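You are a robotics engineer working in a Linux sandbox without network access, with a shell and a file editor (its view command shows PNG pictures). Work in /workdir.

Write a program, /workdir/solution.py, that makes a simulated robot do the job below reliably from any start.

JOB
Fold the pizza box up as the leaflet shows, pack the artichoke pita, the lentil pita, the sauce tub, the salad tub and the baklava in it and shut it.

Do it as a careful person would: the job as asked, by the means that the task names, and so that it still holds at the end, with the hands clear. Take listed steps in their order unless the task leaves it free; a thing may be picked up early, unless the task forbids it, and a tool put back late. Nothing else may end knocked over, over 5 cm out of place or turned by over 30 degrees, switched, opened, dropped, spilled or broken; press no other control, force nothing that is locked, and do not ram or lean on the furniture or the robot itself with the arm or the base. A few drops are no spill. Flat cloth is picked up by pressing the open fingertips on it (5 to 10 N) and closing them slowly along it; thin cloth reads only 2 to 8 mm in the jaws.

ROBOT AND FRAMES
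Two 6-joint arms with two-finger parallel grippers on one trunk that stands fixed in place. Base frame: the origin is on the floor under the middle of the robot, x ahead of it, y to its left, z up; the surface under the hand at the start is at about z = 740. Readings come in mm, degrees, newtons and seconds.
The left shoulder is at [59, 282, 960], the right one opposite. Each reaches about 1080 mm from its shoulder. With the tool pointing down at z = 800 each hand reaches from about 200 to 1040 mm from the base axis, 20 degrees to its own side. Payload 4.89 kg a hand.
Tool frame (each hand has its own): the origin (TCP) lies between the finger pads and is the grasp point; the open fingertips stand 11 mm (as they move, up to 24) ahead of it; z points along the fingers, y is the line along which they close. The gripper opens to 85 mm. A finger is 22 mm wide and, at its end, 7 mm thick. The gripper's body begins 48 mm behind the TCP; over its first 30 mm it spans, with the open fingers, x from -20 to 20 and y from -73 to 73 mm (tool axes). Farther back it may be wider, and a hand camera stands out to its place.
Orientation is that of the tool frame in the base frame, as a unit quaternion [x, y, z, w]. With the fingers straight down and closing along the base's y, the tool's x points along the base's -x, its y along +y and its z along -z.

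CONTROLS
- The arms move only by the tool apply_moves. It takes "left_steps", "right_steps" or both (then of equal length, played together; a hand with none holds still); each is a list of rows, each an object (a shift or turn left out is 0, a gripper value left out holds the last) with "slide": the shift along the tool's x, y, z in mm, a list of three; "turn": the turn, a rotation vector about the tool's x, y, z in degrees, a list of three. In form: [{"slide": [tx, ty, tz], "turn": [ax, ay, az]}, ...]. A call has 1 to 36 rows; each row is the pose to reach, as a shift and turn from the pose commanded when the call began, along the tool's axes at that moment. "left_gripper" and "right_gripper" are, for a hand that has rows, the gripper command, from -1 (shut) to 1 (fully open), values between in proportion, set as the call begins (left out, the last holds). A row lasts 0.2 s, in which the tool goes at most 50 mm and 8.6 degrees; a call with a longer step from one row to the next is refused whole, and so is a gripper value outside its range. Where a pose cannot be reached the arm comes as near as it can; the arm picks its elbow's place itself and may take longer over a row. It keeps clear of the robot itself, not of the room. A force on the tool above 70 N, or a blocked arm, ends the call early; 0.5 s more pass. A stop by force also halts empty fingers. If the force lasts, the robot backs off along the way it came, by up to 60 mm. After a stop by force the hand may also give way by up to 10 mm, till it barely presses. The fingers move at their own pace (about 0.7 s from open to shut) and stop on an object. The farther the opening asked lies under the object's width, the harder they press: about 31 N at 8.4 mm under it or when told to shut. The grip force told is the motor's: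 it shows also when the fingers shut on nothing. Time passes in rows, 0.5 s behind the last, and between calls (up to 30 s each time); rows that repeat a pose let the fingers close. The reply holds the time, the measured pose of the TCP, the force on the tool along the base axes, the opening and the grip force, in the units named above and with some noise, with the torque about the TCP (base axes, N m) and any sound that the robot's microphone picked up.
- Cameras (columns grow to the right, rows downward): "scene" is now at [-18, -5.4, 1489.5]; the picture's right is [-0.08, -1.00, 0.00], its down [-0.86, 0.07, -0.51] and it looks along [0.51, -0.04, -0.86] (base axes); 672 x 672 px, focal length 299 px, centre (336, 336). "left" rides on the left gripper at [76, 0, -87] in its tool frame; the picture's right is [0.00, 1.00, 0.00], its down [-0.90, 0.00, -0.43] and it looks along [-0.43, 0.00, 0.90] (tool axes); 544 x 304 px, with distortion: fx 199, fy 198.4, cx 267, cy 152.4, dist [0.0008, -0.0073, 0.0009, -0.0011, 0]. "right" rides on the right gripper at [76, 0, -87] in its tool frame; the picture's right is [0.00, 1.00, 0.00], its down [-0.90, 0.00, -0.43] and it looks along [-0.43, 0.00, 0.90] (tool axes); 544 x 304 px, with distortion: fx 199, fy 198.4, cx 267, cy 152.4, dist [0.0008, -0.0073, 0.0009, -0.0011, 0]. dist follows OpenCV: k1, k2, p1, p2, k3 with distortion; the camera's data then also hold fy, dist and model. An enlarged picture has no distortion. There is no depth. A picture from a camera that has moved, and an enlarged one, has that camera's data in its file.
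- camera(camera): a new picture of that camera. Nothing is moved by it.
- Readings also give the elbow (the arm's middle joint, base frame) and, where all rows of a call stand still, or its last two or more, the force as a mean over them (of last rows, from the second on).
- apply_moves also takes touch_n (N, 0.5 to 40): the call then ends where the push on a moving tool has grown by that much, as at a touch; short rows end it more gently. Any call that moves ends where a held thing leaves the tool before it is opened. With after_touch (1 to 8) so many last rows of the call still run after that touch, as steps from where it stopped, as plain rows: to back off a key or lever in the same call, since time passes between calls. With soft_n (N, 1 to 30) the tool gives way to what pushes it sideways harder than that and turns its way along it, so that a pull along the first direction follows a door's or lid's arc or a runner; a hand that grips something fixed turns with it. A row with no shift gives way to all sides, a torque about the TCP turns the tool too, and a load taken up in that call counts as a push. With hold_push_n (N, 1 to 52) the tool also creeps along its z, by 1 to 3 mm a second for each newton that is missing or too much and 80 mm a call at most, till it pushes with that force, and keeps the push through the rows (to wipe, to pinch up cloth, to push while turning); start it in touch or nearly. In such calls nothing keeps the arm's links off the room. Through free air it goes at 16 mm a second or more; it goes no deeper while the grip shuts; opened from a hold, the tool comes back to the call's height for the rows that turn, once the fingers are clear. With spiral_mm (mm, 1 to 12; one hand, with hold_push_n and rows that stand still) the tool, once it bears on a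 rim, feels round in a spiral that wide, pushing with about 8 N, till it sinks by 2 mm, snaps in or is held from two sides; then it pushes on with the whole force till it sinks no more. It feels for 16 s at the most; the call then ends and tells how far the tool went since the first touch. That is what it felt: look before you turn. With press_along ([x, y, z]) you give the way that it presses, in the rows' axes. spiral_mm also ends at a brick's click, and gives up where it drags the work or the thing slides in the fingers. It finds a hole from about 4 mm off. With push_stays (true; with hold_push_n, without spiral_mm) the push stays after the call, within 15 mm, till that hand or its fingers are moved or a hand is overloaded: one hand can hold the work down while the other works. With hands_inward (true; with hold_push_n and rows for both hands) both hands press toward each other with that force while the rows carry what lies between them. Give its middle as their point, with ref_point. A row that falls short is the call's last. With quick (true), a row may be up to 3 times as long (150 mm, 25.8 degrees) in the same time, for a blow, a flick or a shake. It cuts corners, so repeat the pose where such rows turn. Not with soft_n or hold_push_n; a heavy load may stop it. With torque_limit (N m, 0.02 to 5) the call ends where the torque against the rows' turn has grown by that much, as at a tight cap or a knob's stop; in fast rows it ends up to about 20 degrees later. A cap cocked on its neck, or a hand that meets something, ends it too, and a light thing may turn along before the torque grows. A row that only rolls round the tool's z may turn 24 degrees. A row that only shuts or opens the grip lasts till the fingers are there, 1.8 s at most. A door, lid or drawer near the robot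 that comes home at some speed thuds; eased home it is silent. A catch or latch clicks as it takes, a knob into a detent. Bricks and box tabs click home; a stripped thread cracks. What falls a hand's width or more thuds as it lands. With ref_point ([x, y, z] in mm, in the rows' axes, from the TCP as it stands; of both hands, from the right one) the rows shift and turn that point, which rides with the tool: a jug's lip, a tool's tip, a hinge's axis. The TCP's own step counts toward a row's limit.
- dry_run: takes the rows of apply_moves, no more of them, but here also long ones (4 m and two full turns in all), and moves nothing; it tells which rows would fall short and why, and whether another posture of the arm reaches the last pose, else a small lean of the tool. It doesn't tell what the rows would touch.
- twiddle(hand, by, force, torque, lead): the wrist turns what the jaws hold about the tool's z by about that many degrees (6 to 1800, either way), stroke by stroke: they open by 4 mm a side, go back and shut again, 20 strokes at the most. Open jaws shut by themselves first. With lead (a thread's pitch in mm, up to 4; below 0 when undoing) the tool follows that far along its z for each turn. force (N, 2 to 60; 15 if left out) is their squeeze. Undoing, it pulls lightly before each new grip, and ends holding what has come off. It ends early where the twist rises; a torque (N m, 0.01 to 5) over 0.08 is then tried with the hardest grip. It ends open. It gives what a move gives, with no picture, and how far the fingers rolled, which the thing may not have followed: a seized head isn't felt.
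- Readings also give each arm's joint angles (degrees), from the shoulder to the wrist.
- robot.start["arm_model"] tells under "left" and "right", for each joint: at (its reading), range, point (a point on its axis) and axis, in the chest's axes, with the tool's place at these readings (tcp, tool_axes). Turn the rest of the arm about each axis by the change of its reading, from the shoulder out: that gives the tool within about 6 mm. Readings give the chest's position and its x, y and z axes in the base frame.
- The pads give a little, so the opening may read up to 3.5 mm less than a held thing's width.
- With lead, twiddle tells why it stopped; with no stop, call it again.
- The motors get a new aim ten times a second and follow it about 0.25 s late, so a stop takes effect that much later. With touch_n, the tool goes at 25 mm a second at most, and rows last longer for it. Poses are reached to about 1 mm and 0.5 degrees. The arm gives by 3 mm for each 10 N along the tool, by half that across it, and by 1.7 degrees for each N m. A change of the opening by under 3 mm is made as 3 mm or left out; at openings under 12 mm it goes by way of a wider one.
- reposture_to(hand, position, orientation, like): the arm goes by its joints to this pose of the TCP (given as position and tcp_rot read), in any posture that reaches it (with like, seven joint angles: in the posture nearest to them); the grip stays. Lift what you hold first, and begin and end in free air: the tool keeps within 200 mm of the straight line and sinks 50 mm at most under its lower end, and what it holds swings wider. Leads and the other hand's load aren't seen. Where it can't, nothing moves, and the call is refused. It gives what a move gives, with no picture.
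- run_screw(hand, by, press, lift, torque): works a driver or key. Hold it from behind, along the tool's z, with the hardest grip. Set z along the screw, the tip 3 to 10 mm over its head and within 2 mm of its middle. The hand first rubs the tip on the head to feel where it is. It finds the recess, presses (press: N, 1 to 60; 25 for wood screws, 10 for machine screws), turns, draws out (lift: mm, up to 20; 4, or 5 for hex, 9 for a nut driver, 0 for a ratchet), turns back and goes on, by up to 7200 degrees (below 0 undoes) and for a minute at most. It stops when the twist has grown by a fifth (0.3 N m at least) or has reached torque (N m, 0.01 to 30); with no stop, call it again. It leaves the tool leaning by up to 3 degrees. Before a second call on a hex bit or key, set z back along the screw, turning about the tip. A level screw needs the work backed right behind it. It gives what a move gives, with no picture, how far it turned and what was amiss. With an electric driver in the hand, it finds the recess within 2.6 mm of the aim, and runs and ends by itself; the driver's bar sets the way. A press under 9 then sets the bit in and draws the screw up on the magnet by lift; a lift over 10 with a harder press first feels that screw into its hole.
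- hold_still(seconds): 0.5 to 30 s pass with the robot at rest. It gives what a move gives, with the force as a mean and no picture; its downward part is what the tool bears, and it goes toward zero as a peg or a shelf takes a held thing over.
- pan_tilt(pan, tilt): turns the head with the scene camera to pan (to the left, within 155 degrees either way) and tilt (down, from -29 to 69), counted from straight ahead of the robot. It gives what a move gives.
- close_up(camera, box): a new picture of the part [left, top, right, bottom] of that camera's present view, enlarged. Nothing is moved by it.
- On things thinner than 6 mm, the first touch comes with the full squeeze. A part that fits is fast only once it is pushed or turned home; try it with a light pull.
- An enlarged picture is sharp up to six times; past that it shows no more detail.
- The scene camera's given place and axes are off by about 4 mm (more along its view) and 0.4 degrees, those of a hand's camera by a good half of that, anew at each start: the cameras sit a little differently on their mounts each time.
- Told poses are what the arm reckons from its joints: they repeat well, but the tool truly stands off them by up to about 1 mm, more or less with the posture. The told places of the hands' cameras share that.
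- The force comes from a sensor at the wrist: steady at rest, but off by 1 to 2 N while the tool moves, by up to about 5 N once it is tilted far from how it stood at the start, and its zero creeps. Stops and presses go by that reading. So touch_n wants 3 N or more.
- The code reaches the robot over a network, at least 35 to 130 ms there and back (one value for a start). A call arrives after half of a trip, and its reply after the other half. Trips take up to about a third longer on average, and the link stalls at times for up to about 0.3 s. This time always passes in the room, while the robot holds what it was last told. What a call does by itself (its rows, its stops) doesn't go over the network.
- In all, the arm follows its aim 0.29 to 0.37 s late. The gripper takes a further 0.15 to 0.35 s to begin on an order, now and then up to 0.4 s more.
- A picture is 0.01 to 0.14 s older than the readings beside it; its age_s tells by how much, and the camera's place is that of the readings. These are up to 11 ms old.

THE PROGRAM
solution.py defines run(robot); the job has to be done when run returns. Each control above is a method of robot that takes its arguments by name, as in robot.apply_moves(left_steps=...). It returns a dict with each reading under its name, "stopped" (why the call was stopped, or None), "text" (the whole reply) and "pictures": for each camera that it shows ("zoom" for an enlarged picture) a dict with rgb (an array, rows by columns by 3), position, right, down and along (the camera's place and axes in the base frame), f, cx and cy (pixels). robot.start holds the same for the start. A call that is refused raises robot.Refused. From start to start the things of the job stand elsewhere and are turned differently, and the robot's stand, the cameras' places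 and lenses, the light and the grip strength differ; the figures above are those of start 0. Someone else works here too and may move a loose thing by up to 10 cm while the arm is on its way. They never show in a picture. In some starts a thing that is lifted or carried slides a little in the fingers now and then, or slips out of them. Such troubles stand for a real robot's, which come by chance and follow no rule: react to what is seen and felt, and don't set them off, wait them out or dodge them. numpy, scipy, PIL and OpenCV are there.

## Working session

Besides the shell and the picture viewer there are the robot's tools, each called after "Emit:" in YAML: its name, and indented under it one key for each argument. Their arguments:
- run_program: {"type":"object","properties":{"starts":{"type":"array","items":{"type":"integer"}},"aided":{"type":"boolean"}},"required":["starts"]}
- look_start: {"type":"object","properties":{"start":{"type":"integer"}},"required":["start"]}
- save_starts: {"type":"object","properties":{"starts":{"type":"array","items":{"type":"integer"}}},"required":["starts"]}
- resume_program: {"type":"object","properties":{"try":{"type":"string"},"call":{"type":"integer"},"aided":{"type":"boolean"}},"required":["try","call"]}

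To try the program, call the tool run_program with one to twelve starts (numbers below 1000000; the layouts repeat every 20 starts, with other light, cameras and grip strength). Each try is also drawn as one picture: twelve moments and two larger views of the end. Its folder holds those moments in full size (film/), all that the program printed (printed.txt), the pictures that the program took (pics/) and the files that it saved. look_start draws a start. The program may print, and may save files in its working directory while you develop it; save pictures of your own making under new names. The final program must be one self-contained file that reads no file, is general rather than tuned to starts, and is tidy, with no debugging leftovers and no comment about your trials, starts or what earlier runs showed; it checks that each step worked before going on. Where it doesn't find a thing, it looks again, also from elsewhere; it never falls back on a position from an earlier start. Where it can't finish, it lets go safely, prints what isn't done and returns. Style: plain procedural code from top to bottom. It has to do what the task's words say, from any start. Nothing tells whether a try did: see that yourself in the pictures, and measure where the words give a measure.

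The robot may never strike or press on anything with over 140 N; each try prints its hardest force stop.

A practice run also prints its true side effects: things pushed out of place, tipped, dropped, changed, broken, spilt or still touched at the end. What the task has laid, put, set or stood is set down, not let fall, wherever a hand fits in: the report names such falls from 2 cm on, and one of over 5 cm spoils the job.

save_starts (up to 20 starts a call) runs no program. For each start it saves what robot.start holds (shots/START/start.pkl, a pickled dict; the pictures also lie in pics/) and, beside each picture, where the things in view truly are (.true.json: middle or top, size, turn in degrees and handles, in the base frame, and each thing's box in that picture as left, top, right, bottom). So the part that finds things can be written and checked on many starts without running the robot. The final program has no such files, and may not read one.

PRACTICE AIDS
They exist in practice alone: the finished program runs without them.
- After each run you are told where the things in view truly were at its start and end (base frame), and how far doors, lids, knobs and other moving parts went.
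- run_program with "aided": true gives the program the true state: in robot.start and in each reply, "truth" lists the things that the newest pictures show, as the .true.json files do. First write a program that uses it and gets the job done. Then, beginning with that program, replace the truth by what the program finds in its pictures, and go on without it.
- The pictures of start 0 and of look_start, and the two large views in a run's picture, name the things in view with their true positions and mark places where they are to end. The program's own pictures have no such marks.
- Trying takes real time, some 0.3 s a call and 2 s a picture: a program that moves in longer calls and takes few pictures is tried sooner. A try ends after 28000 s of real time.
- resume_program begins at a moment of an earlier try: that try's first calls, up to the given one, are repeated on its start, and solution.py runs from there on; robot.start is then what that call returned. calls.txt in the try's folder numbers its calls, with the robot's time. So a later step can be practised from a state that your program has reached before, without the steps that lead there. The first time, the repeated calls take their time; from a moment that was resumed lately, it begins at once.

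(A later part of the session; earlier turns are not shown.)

```bash
cd /workdir && cat src/see.py src/find.py src/look.py
```

```text
def view_of(camera, picture):
    """A picture with its camera's place, and its colours as logarithms relative to the green table's."""
    rgb = cv2.GaussianBlur(picture['rgb'].astype(np.float32), (0, 0), 0.6)
    red, green, blue = cv2.split(np.log((rgb + 6) / (400 - rgb)))
    tint = np.dstack([red - green, green - blue, green])
    table = (2 * green - red - blue > 0.38) & (red < green) & (blue < green) & (rgb[..., 1] > 50)
    if table.sum() > 3000:
        S['green', camera] = np.median(tint[table], axis=0)
    tint -= S.get(('green', camera), np.float32([-0.28, 0.3, -0.7]))
    share = tint[..., 0] / 0.58
    off = tint[..., 1] - 0.19 * share
    known = (off > -0.15) & (off < 0.16 + 0.12 * np.clip(share, 0, 2)) & (share < 1.8) & (rgb[..., 1] > 28)
    paper = (off < -0.18) & (tint[..., 2] > 0) & (camera != 'scene')
    view = dict(camera=camera, tint=tint, tone=np.float32(np.clip(2 * share - 1, -1, 1) * known - 0.6 * paper),
                position=np.array(picture['position'], float),
                axes=np.column_stack([picture[k] for k in ('right', 'down', 'along')]),
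                focal=np.array([picture['f'], picture.get('fy', picture['f'])]),
                centre=np.array([picture['cx'], picture['cy']]) - 0.5, lens=picture.get('dist', [0] * 5))
    return remounted(view, S.get('mounts', {}))


def snap(camera):
    return view_of(camera, note(S['robot'].camera(camera=camera))['pictures'][camera])


def remounted(view, errors):
    """The view, with its camera shifted and turned on its mount."""
    error = np.array([errors.get((view['camera'], k), 0.0) for k in range(6)])
    return dict(view, position=view['position'] + view['axes'] @ error[:3],
                axes=view['axes'] @ Rot.from_rotvec(error[3:], degrees=True).as_matrix())


def project(view, points):
    x, y, z = np.moveaxis((points - view['position']) @ view['axes'], -1, 0)
    x, y = x / np.maximum(z, 20), y / np.maximum(z, 20)
    (k1, k2, p1, p2, _), r = view['lens'], np.minimum(x * x + y * y, 3)
    gain = 1 + k1 * r + k2 * r * r
    bent = [x * gain + 2 * p1 * x * y + p2 * (r + 2 * x * x), y * gain + 2 * p2 * x * y + p1 * (r + 2 * y * y)]
    return (np.stack(bent, -1) * view['focal'] + view['centre']).astype(np.float32)


def sample(image, pixels):
    return cv2.remap(image, pixels[..., 0], pixels[..., 1], cv2.INTER_LINEAR)


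def covered(view, solids):
    mask = np.zeros(view['tone'].shape, np.uint8)
    for corners in np.split(project(view, np.vstack(solids)), np.cumsum([len(s) for s in solids])[:-1]):
        cv2.fillConvexPoly(mask, cv2.convexHull(np.int32(corners * 16)), 1, shift=4)
    return mask


def overlap(views, solids):
    """The pixels of the thing's colour that the solids cover, less those of the table's."""
    return sum(float(np.vdot(covered(view, solids).astype(np.float32), view['tone'])) for view in views)


def climb(views, shape, guess, steps, rounds=4):
    """Improves a guess in steps that are halved in each round."""
    best = overlap(views, shape(guess))
    for scale in 0.5 ** np.arange(rounds):
        for _ in range(12):
            before = best
            for key, step in steps.items():
                for trial in ({**guess, key: guess[key] + step * scale}, {**guess, key: guess[key] - step * scale}):
                    score = overlap(views, shape(trial))
                    if score > best:
                        guess, best = trial, score
            if best == before:
                break
    return guess


def outline_matches(view, solids, reach):
    """Points on the outline of the solids (as weights on their corners), its normals, and how far along these
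    the picture's outline lies (nan where there is none). Also how many of the points lie on known ground."""
    corners = np.vstack(solids)
    pixels, spots, first = project(view, corners), [], 0
    for solid in solids:
        ring = first + cv2.convexHull(pixels[first:first + len(solid)], returnPoints=False)[:, 0]
        first += len(solid)
        for i, j in zip(ring, np.roll(ring, -1)):
            count = min(60, int(np.linalg.norm(pixels[j] - pixels[i]) / 4 + 0.5))
            spots += [(i, j, (k + 0.5) / count) for k in range(count)]
    i, j, t = (np.array(column) for column in zip(*spots or [(0, 1, 0.5)]))
    weights = np.eye(len(corners))[i] * (1 - t[:, None]) + np.eye(len(corners))[j] * t[:, None]
    normals = (pixels[j] - pixels[i])[:, ::-1] * np.float32([1, -1])
    normals /= np.linalg.norm(normals, axis=1, keepdims=True) + 1e-6
    along = np.arange(-reach - 2, reach + 3, dtype=np.float32)
    lines = project(view, weights @ corners)[:, None] + along[:, None] * normals[:, None]
    free = sample(covered(view, solids), lines)[:, reach + 4] == 0
    tone = sample(view['tone'], lines)
    inner, before, after, outer = tone[:, :-5], tone[:, 2:-3], tone[:, 3:-2], tone[:, 5:]
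    edge = (before > 0) & (after < 0) & (np.maximum(inner, tone[:, 1:-4]) > 0.4) & (outer < -0.5)
    offsets = np.where(edge, along[2:-3] + before / np.maximum(before - after, 1e-3), np.inf)
    nearest = offsets[np.arange(len(offsets)), np.abs(offsets).argmin(1)]
    clear = free & (np.abs(tone[:, [reach - 1, reach + 5]]).min(1) > 0.5)
    found = free & np.isfinite(nearest)
    return weights[found], normals[found], nearest[found], (clear | found).sum()


def refine(views, shape, guess, spreads, reaches=(10, 6, 4, 3, 3)):
    """Fits the shape's outline to the views. Gives the better guess and the share of the outline that fits."""
    spread, moved = np.array(list(spreads.values()), float), np.zeros(len(spreads))

    def changed(by):
        return {**guess, **{key: guess.get(key, 0) + d for key, d in zip(spreads, by * spread)}}

    for reach in reaches:
        trials = [changed(moved + nudge) for nudge in np.vstack([0 * moved, 0.02 * np.eye(len(moved))])]
        shapes = [shape(trial) for trial in trials]
        slopes, gaps, seen = [], [], 0
        for view in views:
            weights, normals, offsets, count = outline_matches(remounted(view, trials[0]), shapes[0], reach)
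            places = np.array([(project(remounted(view, trial), weights @ np.vstack(solids)) * normals).sum(1)
                               for trial, solids in zip(trials, shapes)])
            slopes.append((places[1:] - places[0]).T / 0.02)
            gaps.append(offsets)
            seen += count
        slopes, gaps, step = np.vstack(slopes), np.concatenate(gaps), 0 * moved
        for _ in range(4):
            trust = slopes.T / (1 + ((gaps - slopes @ step) * 4 / reach) ** 2)
            step = np.linalg.solve(trust @ slopes + np.eye(len(moved)), trust @ gaps - moved)
        moved += step
    S['dbg'] = gaps - slopes @ step, np.sqrt(np.diag(np.linalg.inv(trust @ slopes + np.eye(len(moved))))) * spread
    return changed(moved), (np.abs(gaps - slopes @ step) < 1.5).sum() / max(seen, 20)


PITA = [(-48, -26), (-49, -20), (-45, -7), (-37, 7), (-26, 18), (-13, 25), (0, 27)]
PITA += [(-x, y) for x, y in PITA[-2::-1]]
TUB = [(26.5 * np.cos(a), 26.5 * np.sin(a)) for a in np.arange(16) * np.pi / -8]
RHOMBUS = [(-34, 0), (0, 23), (34, 0), (0, -23)]
# lines: the ways along which the jaws may close; place: x, y and that way in the box; colours: of label and body.
FOODS = {
    'artichoke pita': dict(outline=PITA, height=26, width=54, grip=51.2, lines=[90], place=(29, 61, 104),
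                           label=15.5, colours=[(-0.26, 0.16, 0), (0.32, -0.14, 0.95)]),
    'lentil pita': dict(outline=PITA, height=26, width=54, grip=51.2, lines=[90], place=(47, -8, 54),
                        label=15.5, colours=[(1.2, -0.03, -0.6), (0.75, 0.32, 0.2)]),
    'sauce tub': dict(outline=TUB, height=28, width=53, grip=49.5, lines=range(0, 180, 15), place=(2, -55, -11),
                      label=17, colours=[(1.37, 0.26, -0.3), (0.43, 0.03, 0.85)]),
    'salad tub': dict(outline=TUB, height=28, width=53, grip=49.5, lines=range(0, 180, 15), place=(-55, -25, 101),
                      label=17, colours=[(-0.03, 0.5, -0.17), (0.27, 0.42, -0.03)]),
    'baklava': dict(outline=RHOMBUS, height=24, width=38, grip=35.3, lines=[56, -56], place=(-52, 43, 87),
                    label=8, colours=[(0.53, 0.77, 0.08), (0.86, 0.72, 0.17)])}


def rim(outline, spacing=4):
    """Points along a clockwise outline, and its outward normals there."""
    corners = np.array([(x, y, 0.0) for x, y in outline])
    spots = []
    for corner, side in zip(corners, np.roll(corners, -1, 0) - corners):
        count = max(1, int(np.linalg.norm(side) / spacing))
        spots += [(corner + side * (k + 0.5) / count, unit(np.cross(UP, side))) for k in range(count)]
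    return [np.array(column) for column in zip(*spots)]


def food_rim(name):
    centre, yaw = S['foods'][name]
    return centre + rim(FOODS[name]['outline'])[0] @ rot(UP, yaw).T


def plan_view(view, low, high, z, step):
    """The view's tint and tone as seen from above on a level plane, and the points of the cells."""
    x, y = np.meshgrid(np.arange(low[0], high[0], step), np.arange(low[1], high[1], step), indexing='ij')
    points = np.dstack([x, y, np.full(x.shape, z)]).astype(float)
    pixels = project(view, points)
    return sample(view['tint'], pixels), sample(view['tone'], pixels), points


def opened(mask, size):
    return cv2.morphologyEx(np.uint8(mask), cv2.MORPH_OPEN, np.ones(size, np.uint8)) > 0


def largest(mask):
    count, labels, stats, _ = cv2.connectedComponentsWithStats(np.uint8(mask))
    return labels == (1 + stats[1:, cv2.CC_STAT_AREA].argmax() if count > 1 else -1)


def survey(view):
    """Finds the green table and the foot of the leaflet on it. Gives a guess at the blank's place, or None."""
    tint, tone, points = plan_view(view, (100, -800), (1400, 1100), TABLE, 3)
    x, y = points[..., 0], points[..., 1]
    green = opened(tone < -0.5, (5, 5))
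    joined = green & largest(cv2.dilate(np.uint8(green), np.ones((25, 25), np.uint8)))
    if joined.sum() < 8000:
        return None
    (front, right), (back, _) = np.percentile(points[joined][:, :2], (0.3, 99.7), axis=0)
    left = np.percentile(y[green & (x > front) & (x < back)], 99.7)
    table = (x > front) & (x < back) & (y > right) & (y < left)
    blank = largest(opened(table & (tone > 0.5), (5, 5)))
    white = (tint[..., 0] > 0.1) & (tint[..., 1] < 0.05) & (tint[..., 2] > 0.15)
    leaflet = opened(table & white & (x > front + 250) & (y > right + 150), (1, 37))
    if blank.sum() < 9000 or not leaflet.any():
        return None
    S['table'] = np.array([front * 1.03, right]), np.array([back, left])
    S['front'], S['foot'] = front * 1.03, x[leaflet].min() - 10
    return climb([view], box_shape, dict(x=x[blank].mean(), y=y[blank].mean() - 80, yaw=0), dict(x=32, y=32, yaw=12))


def spot_food(view, name, low, high, floor):
    """How well label and body of a food match at best within these bounds, and the middle of its top there."""
    food = FOODS[name]
    tint, tone, points = plan_view(view, np.subtract(low, 26), np.add(high, 26), floor + food['height'], 1.5)
    radius = np.hypot(*np.mgrid[-17:18, -17:18]) * 1.5
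    zones = radius < food['label'] - 1, (radius > food['label'] + 1.5) & (radius < food['label'] + 8.5)
    match = 1 if floor > TABLE else np.minimum(1, 0.3 + 4 * cv2.blur(np.float32(tone < -0.65), (61, 61)))
    for colour, zone in zip(food['colours'], zones):
        scatter = np.float32([0.12 + 0.09 * abs(colour[0]), 0.08 + 0.16 * abs(colour[1]), 0.6])
        apart = (((tint - np.float32(colour)) / scatter) ** 2).sum(-1)
        match = match * cv2.filter2D(1 / (1 + apart / 4) ** 2, -1, np.float32(zone / zone.sum()))
    match, points = match[17:-17, 17:-17], points[17:-17, 17:-17]
    best = np.unravel_index(match.argmax(), match.shape)
    return np.sqrt(match[best]), points[best]


def food_outline(view, name, top):
    """The middle and the turn at which the food's outline lies on the strongest edges."""
    food, best = FOODS[name], (-1, top, 0)
    shifts = np.array([(x, y, 0) for x in np.arange(-3, 4, 1.5) for y in np.arange(-3, 4, 1.5)])
    outline = rim(food['outline'])
    for yaw in [0] if food['outline'] is TUB else range(0, 360, 3):
        points, normals = (part @ rot(UP, yaw).T for part in outline)
        if food['outline'] is not TUB:
            facing = ((view['position'] - top - points) * normals).sum(1) > 0
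            points[:, 2] = np.where(facing, 3 - food['height'], -3)
        inner, outer = (sample(view['tint'], project(view, top + points + shifts[:, None] + normals * d)) for d in (-2, 2))
        edges = np.sqrt(np.minimum(np.linalg.norm((inner - outer) * [1, 1, 0.5], axis=-1), 0.45)).mean(1)
        if edges.max() > best[0]:
            best = edges.max(), top + shifts[edges.argmax()], yaw
    return best[1] - UP * food['height'] / 2, best[2]


def in_box(point):
    return np.abs((point - S['box'][0]) @ S['box'][1])[:2].max() < 100


def see_food(view, name, least=0.3):
    """Notes where the view shows this food, on the table or in the box. True if it does."""
    middle = S['box'][0][:2]
    found = [spot_food(view, name, *S['table'], TABLE), spot_food(view, name, middle - 95, middle + 95, TABLE + 3)]
    match, top = max((found[0][0] * (not in_box(found[0][1])), found[0][1]), found[1], key=lambda spot: spot[0])
    if match > least:
        S['foods'][name] = food_outline(view, name, top)
    log('see', name, view['camera'], '%.2f' % match, food_error(name) if match > least else 'NO')
    return match > least


def on_box(x, y, z):
    return S['box'][0] + S['box'][1] @ [x, y, z]


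def box_yaw():
    return np.degrees(np.arctan2(S['box'][1][1, 0], S['box'][1][0, 0]))


def box_pose(point, yaw, lean=(0, 0), spot=(0, 0, 0)):
    """The TCP pose that puts a spot of the tool at a point of the box's frame."""
    r = S['box'][1] @ attitude(yaw, lean)
    return on_box(*point) - r @ np.array(spot, float), r


def box_guess():
    return dict(S['folds'], x=S['box'][0][0], y=S['box'][0][1], yaw=box_yaw())


def adopt(guess):
    S['box'] = np.array([guess['x'], guess['y'], TABLE]), rot(UP, guess['yaw'])
    S['folds'].update({name: guess[name] for name in PANELS if name in guess})


def angle(name):
    return S['folds'].get(name, 0)


def fit_box(views, creases=()):
    """Notes the box's place and its angles, of which these creases' are in doubt. True if that fits the views."""
    def worth(guess):
        surprise = sum(min(50, 2 * abs(guess.get(name, 0) - angle(name))) for name in set(creases))
        return overlap(views, box_shape(guess)) - surprise - 3 * np.hypot(*S['box'][0][:2] - [guess['x'], guess['y']])

    def unfolded(guess):
        for name in creases:
            guess = max(({**guess, name: a} for a in (angle(name), *range(-42, 115, 6))), key=worth)
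        return climb(views, box_shape, guess, dict(x=4, y=4, yaw=1), 2)

    guess = max(unfolded(box_guess()), unfolded(climb(views, box_shape, box_guess(), dict(x=16, y=16, yaw=4), 3)), key=worth)
    spreads = {name: 10 if name in creases else 2 for name in guess if name in PANELS}
    guess, fit = refine(views, box_shape, guess, dict(spreads, x=10, y=10, yaw=3))
    if fit > 0.6:
        adopt(guess)
    log_fit(views, guess, fit, creases)
    return fit > 0.6


def lookout(hand):
    return box_pose((0, 200, 230), 0, (15, 0)) if hand == 'left' else box_pose((-70, -130, 230), 0, (0, -12))


def views_from(poses):
    """Takes the hands up and, wide open, to these poses, and gives what their cameras see."""
    low = [hand for hand in poses if S['aim'][hand][0][2] < TABLE + 95]
    if low:
        play({hand: [raised(S['aim'][hand], 100)] for hand in low})
    travel(poses, dict.fromkeys(poses, 85))
    return [snap(hand) for hand in poses]


def look(*creases):
    """Looks at the box with both hands. If it isn't as expected, looks again from higher up and with the head."""
    S['holder'] = None
    S['views'] = views_from({hand: lookout(hand) for hand in HANDS})
    if fit_box(S['views'], creases):
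        return
    S['views'] = views_from({hand: shifted(lookout(hand), UP * 80) for hand in HANDS})
    if not fit_box(S['views'] + [snap('scene')], 2 * [*creases, *S['folds']]):
        raise Trouble('the box is not to be made out')


def calibrate(scene, guess):
    """Fits the blank's place together with how the cameras sit on their mounts. True if its outline then fits all views."""
    adopt(guess)
    views = views_from({'left': box_pose((50, 270, 220), -90), 'right': box_pose((0, -160, 220), 90)})
    views += views_from({hand: lookout(hand) for hand in HANDS})
    errors = {(camera, k): (2 if k < 3 else 0.2) * (2 if camera == 'scene' else 1)
              for camera in (*HANDS, 'scene') for k in range(6)}
    guess = climb(views, box_shape, guess, dict(x=8, y=8, yaw=2), 3)
    guess, fit = refine([*views, scene], box_shape, guess, dict(errors, x=10, y=10, yaw=3), (10, 8, 6, 4, 3, 3, 3))
    log_fit(views, guess, fit, ())
    log('mounts', *[np.round([guess[c, k] * (10 if k > 2 else 1) for k in range(6)], 1) for c in (*HANDS, 'scene')])
    adopt(guess)
    S['mounts'] = {key: guess[key] for key in errors}
    S['views'] = [remounted(view, guess) for view in (scene, *views)]
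    return fit > 0.8


def find_blank():
    """Finds the table and the blank. If it fails, the arms go out of the way and the head turns for another try."""
    S['mounts'] = {}
    scene = snap('scene')
    guess = survey(scene)
    if guess and calibrate(scene, guess) and survey(S['views'][0]):
        return True
    travel({hand: (np.array([600, 380 * SIDE[hand], TABLE + 330]), DOWN) for hand in HANDS})
    note(S['robot'].pan_tilt(pan=0, tilt=56))
    return False


def find_food(name):
    """Looks for a food with the right hand from where it is, then from above the table and the box."""
    (front, right), (x, y, _) = S['table'][0], S['box'][0]
    spots = [(front + 180, right + 170), (min(front + 400, 860), right + 170), (x, y - 90), (front + 100, y - 150)]
    for spot in spots:
        if see_food(views_from({'right': (np.array([*spot, TABLE + 210]), DOWN)})[0], name):
            return True
    return False


def find_foods():
    """Notes where the foods are: from the last views, else by a search."""
    for name in FOODS:
        if not any(see_food(view, name, 0.36) for view in S['views']) and not find_food(name):
            return False
    return True
```

```bash
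cd /workdir && cat src/fold.py
```

```text
WORKER = {1: 'left', -1: 'right'}


def hold_pose(hand, x, y, z=9, lean=25):
    """The shut hand, leaning away from the other one, with its lowest edge at a point of the box's frame."""
    return box_pose((x, y, z), -90 * SIDE[hand], (np.clip(x / 3.5, -8, 20), lean * SIDE[hand]), (11, 0, finger_length(0)))


def flank(hand, y, z, lean=-3, x=0):
    """The shut hand with the inner corner of its tip at y from the box's middle, toward its own side."""
    own = SIDE[hand]
    return box_pose((x, own * y, z), -90 * own, (0, own * lean), (-11, 0, finger_length(0)))


def outer(y, z, lean, width):
    """The open right hand with its outer fingertip at y before the box's middle."""
    return box_pose((0, -y, z), 0, (0, -lean), (0, -width / 2, finger_length(width)))


def arc(centre, radius, angles):
    return [(centre + radius * np.cos(a), radius * np.sin(a)) for a in np.radians(angles)]


def press_down(hand, newtons, brace=(0, 0, 0)):
    pose = S['aim'][hand]
    play({hand: [pose] * 3 + [shifted(pose, S['box'][1] @ brace)] * 2},
         hold_push_n=newtons, press_along=(pose[1].T @ -UP).tolist(), push_stays=True)
    S['holder'] = hand, measured(hand)[0]


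def follow_holder():
    """The box slides with the hand that holds it down."""
    hand, before = S['holder']
    now = measured(hand)[0]
    S['box'] = S['box'][0] + (now - before) * [1, 1, 0], S['box'][1]
    S['holder'] = hand, now


def let_up(*hands):
    play({hand: [shifted(S['aim'][hand], UP * 45)] for hand in hands})
    S['aim'].update({hand: measured(hand) for hand in hands})


def hold(hand, newtons, *spot):
    """This hand comes down on the box and holds it."""
    travel({hand: hold_pose(hand, *spot)}, {hand: 0}, 120)
    press_down(hand, newtons, (-5, 0, 0) if hand == 'left' and spot[0] > 0 else (0, 0, 0))


def slide_box(x, room):
    """Slides the box square to the table, to x and with its middle that far from the food. True if it gets there.
    A fingertip presses on the base and one on the lid. They slip a little, so they aim beyond."""
    rims = np.vstack([food_rim(name) for name in FOODS])
    y = rims[:, 1].max(initial=S['table'][0][1] + 150, where=np.abs(rims[:, 0] - x) < 120) + room
    spots, place = {'left': (50, 320), 'right': (-15, -50)}, np.array([x, y, TABLE])
    log('place', place, S['front'], S['foot'], S['table'])
    for _ in range(4):
        start = S['box']
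        if np.abs(start[0] - place).max() < 8 and abs(box_yaw()) < 3:
            return True
        goal = place + np.clip((place - start[0]) * 0.3, -6, 6), rot(UP, np.clip(-0.4 * box_yaw(), -6, 6))
        travel({hand: hold_pose(hand, *spots[hand]) for hand in HANDS}, dict.fromkeys(HANDS, 0))
        paths = {hand: [] for hand in HANDS}
        for t in (0, 0, 0, 0.25, 0.5, 0.75, 1, 1):
            S['box'] = between(start, goal, t)
            S['box'][0][1] = max(S['box'][0][1], between(start, goal, min(1, 2 * t))[0][1])
            for hand in HANDS:
                paths[hand].append(hold_pose(hand, *spots[hand], -4))
        S['box'] = between(start, goal, 0.8)
        play(paths, step=6)
        show('slid', *HANDS)
        let_up(*HANDS)
        look()
    return False


def square_blank():
    """Leaves room for a hand between the blank and the leaflet, and between it and the food."""
    return slide_box(S['foot'] - 210, 260)


def bring_to_food():
    """With the front folded, the box moves up to the food so that all of its lid lies on the table."""
    for name in FOODS:
        see_food(S['views'][1], name, 0.4)
    return slide_box(max(min(520, S['foot'] - 200), S['front'] + 165), 153)


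def shove(nearest, farthest):
    """The hand that holds the box down slides it toward or away from the robot, into this range."""
    follow_holder()
    hand, x = S['holder'][0], S['box'][0][0]
    by = min(max(x, nearest), farthest) - x
    if abs(by) > 6:
        press_down(hand, 16)
        pose = S['aim'][hand]
        play({hand: [shifted(pose, [by + 2 * np.sign(by), 0, 0])] * 2 + [shifted(pose, [by, 0, 0])]}, step=9,
             hold_push_n=16, press_along=(pose[1].T @ -UP).tolist(), push_stays=True)
        follow_holder()
        show('shoved', hand)
        press_down(hand, 45)


def pry(hand, tip, crease, length, outward, newtons=20):
    """Presses a finger against the edge of a flat panel and lifts the edge by friction. The hand starts beside that edge."""
    edge, outward, idle = crease + length, S['box'][1] @ outward, force(hand)
    for wanted in (newtons, newtons + 4, newtons + 8):
        overlap = wanted / 2
        play({hand: [tip(edge + 8, -1)] + [tip(edge - x, -1.5) for x in (-2, overlap / 2, overlap, overlap)]})
        for _ in range(3):
            show('edge %.1f' % overlap, hand)
            missing = wanted - (force(hand) - idle) @ outward
            if -6 < missing < 2:
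                break
            overlap += missing / 3
            play({hand: [tip(edge - overlap, -1.5)] * 2})
        play({hand: [tip(crease + length * np.cos(a) - overlap * np.cos(a / 2),
                         length * np.sin(a) - overlap * np.sin(a / 2) * (a > 0.3))
                     for a in np.radians([3, 7, 12, 17, 24, 32, 41, 50, 58])]})
        show('pried %s' % idle, hand)
        lifted = np.linalg.norm(force(hand) - idle) > 2.5
        follow_holder()
        play({hand: [tip(*p) for p in arc(crease, length + 9, [50, 30, 15])]})
        if lifted:
            return
    raise Trouble('an edge of the card does not lift')


def side_tip(s, y):
    """Poses of the outer finger of the half open hand that works at the far (1) or the near (-1) edge."""
    spot = (11, 15, finger_length(30))
    return lambda x, z: box_pose((s * x, y + s * 11, z), -90 * s, (8 * s, 24 * s), spot)


def fold_over(name, s, y, crease, length, low):
    """Folds a side or a wing right over, so that it springs back to upright."""
    hand, tip, k = WORKER[s], side_tip(s, y), length / 53
    if angle(name) < 20:
        pry(hand, tip, crease, length, [s, 0, 0])
    over = [(48.5, 5), (36.5, 8), (26.5, 20), (17.5, 32), (4.5, 40), (-9.5, 41), (-21.5, 37),
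            (-31.5, 29), (-38.5, 20), (-41.5, 12)] + [(-41.5, low)] * 8
    play({hand: [tip(crease + length + 8, 6)] + [tip(crease + k * x, k * z) for x, z in over]})
    show('flat', hand, OTHER[hand])
    play({hand: [tip(crease + k * x, k * z) for x, z in [(-37.5, 21), (-26.5, 35), (-9.5, 45), (8.5, 48), (13.5, 80)]]})


def fold_side(s):
    hand, holder, name = WORKER[s], WORKER[-s], FLANKS[s] + ' side'
    ears = [f'{FLANKS[s]} {end} ear' for end in ENDS.values()]
    S['doubts'] = [name, *ears]
    if s > 0 and S['box'][0][0] > S['foot'] - 195 and not square_blank():
        return False
    travel({hand: side_tip(s, 0)(163, 6), holder: hold_pose(holder, -45 * s, 0, lean=25 if s > 0 else 16)}, {hand: 30, holder: 0})
    press_down(holder, 45, (0 if s > 0 else -5, 0, 0))
    fold_over(name, s, 0, 101.5, 53, 7)
    if s > 0:
        shove(max(400, S['front'] + 182), S['foot'] - 175)
    let_up(holder)
    S['folds'].update({name: 83}, **dict.fromkeys(ears, -35))
    look(*S['doubts'])
    return angle(name) > 72


def fold_ear(s, end):
    """Sweeps an ear round and pinches it on its side wall, with both cards between the pads."""
    name = f'{FLANKS[s]} {ENDS[end]} ear'
    S['doubts'] = [name]
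    hand, width = 'left' if s == end == 1 else 'right', 50
    holder, own = OTHER[hand], SIDE[hand]
    spot = {(1, -1): (20, 40), (-1, -1): (45, 20), (1, 1): (-40, -20), (-1, 1): (70, 230, 9, 5)}[s, end]

    def inner(u, v, z=33, gap=width):
        point = (s * (101.5 - u + gap / 2), end * (v + (104 if end == own else 113)), z)
        return box_pose(point, -90 * own, (0, own * 22), (0, 0, finger_length(width)))

    travel({hand: inner(-46, 27, gap=0), holder: hold_pose(holder, *spot)}, dict.fromkeys(HANDS, 0))
    press_down(holder, 45)
    play({hand: [inner(-25, 31, gap=0), inner(-10, 36, gap=0)]})
    sweep = [(15, 36)] * 3 + [(30, 26), (38, 12), (38, -5), (34, -18), (28, -26)]
    play({hand: [inner(*p) for p in sweep]}, {hand: width})
    play({hand: [inner(28, -26)]}, {hand: 4})
    show('squeezed', hand)
    pinched = opening(hand)
    play({hand: [inner(28, -26)] * 2 + [inner(35, -15), inner(38, 0), inner(32, 14), inner(30, 16, 65)]}, {hand: width})
    if hand == 'left':
        shove(405, np.inf)
    let_up(holder)
    S['folds'][name] = 90
    look(name)
    return 6 < pinched < 14 and angle(name) > 60


def crease_wall_top():
    """Lifts the inner wall and irons the crease behind it, which must lead when the wall is rolled over."""
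    hand, holder = 'right', 'left'

    def tip(*p):
        return flank(hand, *p)

    def round_crease(*steps):
        return [tip(160 + r * np.cos(np.radians(a)), 1.5 + r * np.sin(np.radians(a)), lean) for r, a, lean in steps]

    travel({hand: tip(226, 6), holder: hold_pose(holder, 0, -126, lean=28)}, dict.fromkeys(HANDS, 0), 80)
    press_down(holder, 50)
    if angle('wall top') + angle('inner wall') < 25:
        pry(hand, tip, 163, 54.5, [0, -1, 0], 17)
    under = [tip(224, 14, 15)] + [tip(y, 14, 36) for y in (218, 195, 184, 176, 176, 176)]
    play({hand: under + round_crease((20.5, 50, 36), (21.5, 63, 36), (22.5, 76, 36), (23.5, 90, 36),
                                     (24.5, 103, 32), (25.5, 114, 28), (25.5, 114, 28))})
    show('iron', hand, holder)
    play({hand: [tip(165, 22, 26), tip(180, 14, 20)]})
    follow_holder()
    let_up(holder)
    hold(holder, 48, 0, 30)
    play({hand: [tip(174, 14, 30)] + round_crease((16, 66, 30), (17, 97, 28), (19, 123, 22), (21.5, 141, 14),
                                                  (22.5, 152, 8), (22.5, 160, 2), (22.5, 160, 2))})
    show('iron', hand, holder)
    play({hand: [tip(145, 16, 10), tip(160, 20, 14), tip(182, 18, 10), tip(190, 70, 10)]})


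def raise_front():
    """Lifts the front wall by the standing inner wall."""
    hand = 'right'

    def pinch(rise, z=30):
        (y, height), = arc(106.5, 53.5, [rise])
        return box_pose((0, -y - 3, height + z), 0, (0, rise / 5 - 3), (0, 0, finger_length(0)))

    S['doubts'] = ['front wall', 'wall top', 'inner wall']
    crease_wall_top()
    S['folds'].update({'wall top': 65, 'inner wall': 22})
    travel({hand: pinch(0)}, {hand: 50})
    play({hand: [pinch(0)] * 2}, {hand: 0})
    show('pinched', hand)
    if not 1.5 < opening(hand) < 8:
        raise Trouble('the inner wall is not between the pads')
    play({hand: [pinch(a) for a in (8, 18, 30, 42, 54, 66, 78, 78)]})
    show('upright', hand)
    follow_holder()
    play({hand: [pinch(60), pinch(45)]})
    play({hand: [pinch(42)] * 3 + [pinch(42, 70)]}, {hand: 60})
    show('rest', hand)
    S['folds'].update({'front wall': 31, 'wall top': 48, 'inner wall': 18})
    return True


def roll_inner_wall(pad):
    """Straddles the front wall and narrows the hand as it turns, to take the inner wall down. False at a jam."""
    hand = 'right'
    play({hand: [outer(200, 70, 20, 36), outer(178, 42, 45, 36)]})
    play({hand: [outer(175, 42, 45, 36)] * 3 + [outer(y, 42, 45, 36) for y in (150, 130, 118, pad)]}, {hand: 36})
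    show('again', hand)
    for z, lean, width in [(42, 45, 44), (37, 32, 41), (34, 20, 36), (32, 8, 30)]:
        play({hand: [outer(pad, z, lean, width)] * 2}, {hand: width})
        show('roll', hand)
        if force(hand)[2] > 15:
            play({hand: [outer(pad, 42, 45, 44), outer(150, 42, 45, 44), outer(178, 45, 45, 44)]}, {hand: 44})
            return False
    play({hand: [outer(pad - 1, z, 0, 30) for z in (22, 14, 6)]})
    show('down', hand)
    return True


def tuck():
    """Squeezes the doubled wall and pulls till its tabs are in their slots. True if it is then thin enough."""
    hand = 'right'
    play({hand: [outer(109, 6, 0, 30)] * 3}, {hand: 0})
    for y in range(110, 123, 4):
        play({hand: [outer(y - 2, 5.5, 0, 16)] * 2 + [outer(y, 6.5, 0, 16)] * 2})
        show('pull', hand, 'left')
        if opening(hand) < 12:
            break
    pose, thin = outer(108, 6, 0, 9), 6 < opening(hand) < 12
    play({hand: [pose] * 2})
    play({hand: [pose] * 4 + [shifted(pose, UP * 65)]}, {hand: 30})
    show('open', hand)
    return thin


def lock_front():
    if not S['holder']:
        travel({'right': outer(200, 70, 20, 36)}, {'right': 60})
        hold('left', 48, 0, 30)
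    if not (any(roll_inner_wall(pad) for pad in (113.5, 115.5, 117.5)) and tuck()):
        raise Trouble('the inner wall jams')
    let_up('left')
    S['folds'].update({'front wall': 90, 'wall top': 81, 'inner wall': 98, 'far side': 90, 'near side': 90})
    look('front wall')
    return angle('front wall') > 82


def lid_arc(radius, angles):
    return [flank('left', y, z, 36 - max(0, a - 70) / 2) for a, (y, z) in zip(angles, arc(106.5, radius, angles))]


def flap_tip(y, z, lean=-3):
    return flank('left', y, z, lean, -20)


def raise_back():
    """Turns up the lid's edge to get a finger under it, and stands the back wall up."""
    hand, holder = 'left', 'right'
    S['doubts'] = ['back wall', 'lid flap']
    travel({hand: flap_tip(415, 6), holder: hold_pose(holder, -45, 228)}, dict.fromkeys(HANDS, 0))
    press_down(holder, 45)
    if angle('lid flap') < 20:
        pry(hand, flap_tip, 362, 44, [0, 1, 0], 18)
    play({hand: [flap_tip(*p) for p in [(415, 13.5, 15), (410, 13.5, 32), (396, 13.5, 32)]]})
    show('under', hand)
    let_up(holder)
    hold(holder, 25, 0, -10)
    play({hand: lid_arc(288, [4, 12]) + lid_arc(278, range(23, 101, 11))})
    show('up', hand)
    play({hand: lid_arc(278, range(89, 40, -12)) + [flank(hand, 335, 215, 30), flank(hand, 330, 290, 10)]})
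    S['folds'].update({'back wall': 24, 'lid': 0, 'lid flap': 29})
    return fit_box([snap(hand)], ['back wall']) and angle('back wall') > 12


def peek(*creases):
    """The left hand looks along the lid while the right one holds it down."""
    follow_holder()
    if not fit_box(views_from({'left': flank('left', 380, 190, 0)}), creases):
        raise Trouble('the lid is not to be made out')


def lay_lid_back():
    """Lays the lid on the table, where its wings and its flap can be creased. The right hand keeps it there."""
    hand, angles = 'left', range(72, 0, -10)
    if not S['holder']:
        hold('right', 25, 0, -10)
        travel({hand: hold_pose(hand, 45, 200, 290, -10)}, {hand: 0})
    play({hand: [hold_pose(hand, 45, 200, 290, -10), hold_pose(hand, 45, 150, 170, -25)]
          + [hold_pose(hand, 45, y, z + 5, 22 - 0.65 * a) for a, (y, z) in zip(angles, arc(106.5, 134.5, angles))]})
    press_down(hand, 15)
    let_up('right')
    hold('right', 45, -45, 228)
    let_up(hand)
    S['folds'].update({'back wall': 0, 'lid': 0})


def fold_wing(s):
    hand, name, y = WORKER[s], FLANKS[s] + ' wing', 223 if s > 0 else 242
    travel({hand: side_tip(s, y)(150, 6)}, {hand: 30}, 90)
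    fold_over(name, s, y, 97, 45, 5.5)
    S['folds'][name] = 93


def fold_flap():
    """Folds the flap only a little past square: its spring is what keeps the lid shut."""
    hand = 'left'
    travel({hand: flap_tip(418, 13, 15)}, {hand: 0}, 90)
    sweep = [(410, 13, 30), (398, 13, 30), (388, 15, 30), (376, 26, 26), (362, 31, 20), (350, 29, 15), (350, 29, 15)]
    play({hand: [flap_tip(*p) for p in sweep]})
    show('flap', hand)
    play({hand: [flap_tip(375, 29, 20), flap_tip(405, 20, 30), flap_tip(425, 70, 10)]})
    S['folds']['lid flap'] = 57


def behind_lid():
    """The left hand's way from above the open lid to its edge."""
    return [flank('left', 400, 240, 0), flank('left', 420, 140, 10), flank('left', 405, 30, 30), flank('left', 380, 16, 34)]


def stand_lid():
    hand, holder = 'left', 'right'
    follow_holder()
    hold(holder, 25, 0, -10)
    play({hand: [hold_pose(hand, 45, y, z + 3, 16) for y, z in arc(106.5, 123.5, [3, 10, 20, 30, 45, 60])]})
    S['aim'][hand] = measured(hand)
    play({hand: [hold_pose(hand, 0, 300, 220, 0)] + behind_lid() + lid_arc(235, range(4, 104, 11))})
    show('up', hand)
    play({hand: lid_arc(235, range(89, 10, -12)) + behind_lid()[2::-1]})
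    let_up(holder)
    S['folds'].update({'back wall': 26, 'lid': 2})


def fold_lid_edges():
    """The wings must lean a little inward, or they would land on the side walls."""
    S['doubts'] = ['back wall', 'near wing', 'lid flap']
    lay_lid_back()
    shove(0, S['foot'] - 190)
    peek('far wing')
    if angle('far wing') < 88:
        fold_wing(1)
    shove(min(470, S['foot'] - 125), np.inf)
    peek('far wing')
    if angle('lid flap') < 45:
        fold_flap()
    follow_holder()
    hold('left', 45, 45, 250, 9, 16)
    let_up('right')
    if angle('near wing') < 88:
        fold_wing(-1)
    stand_lid()
    look(*S['doubts'])
    return min(angle('far wing'), angle('near wing')) >= 88 and angle('lid flap') >= 45 and angle('back wall') > 12
```

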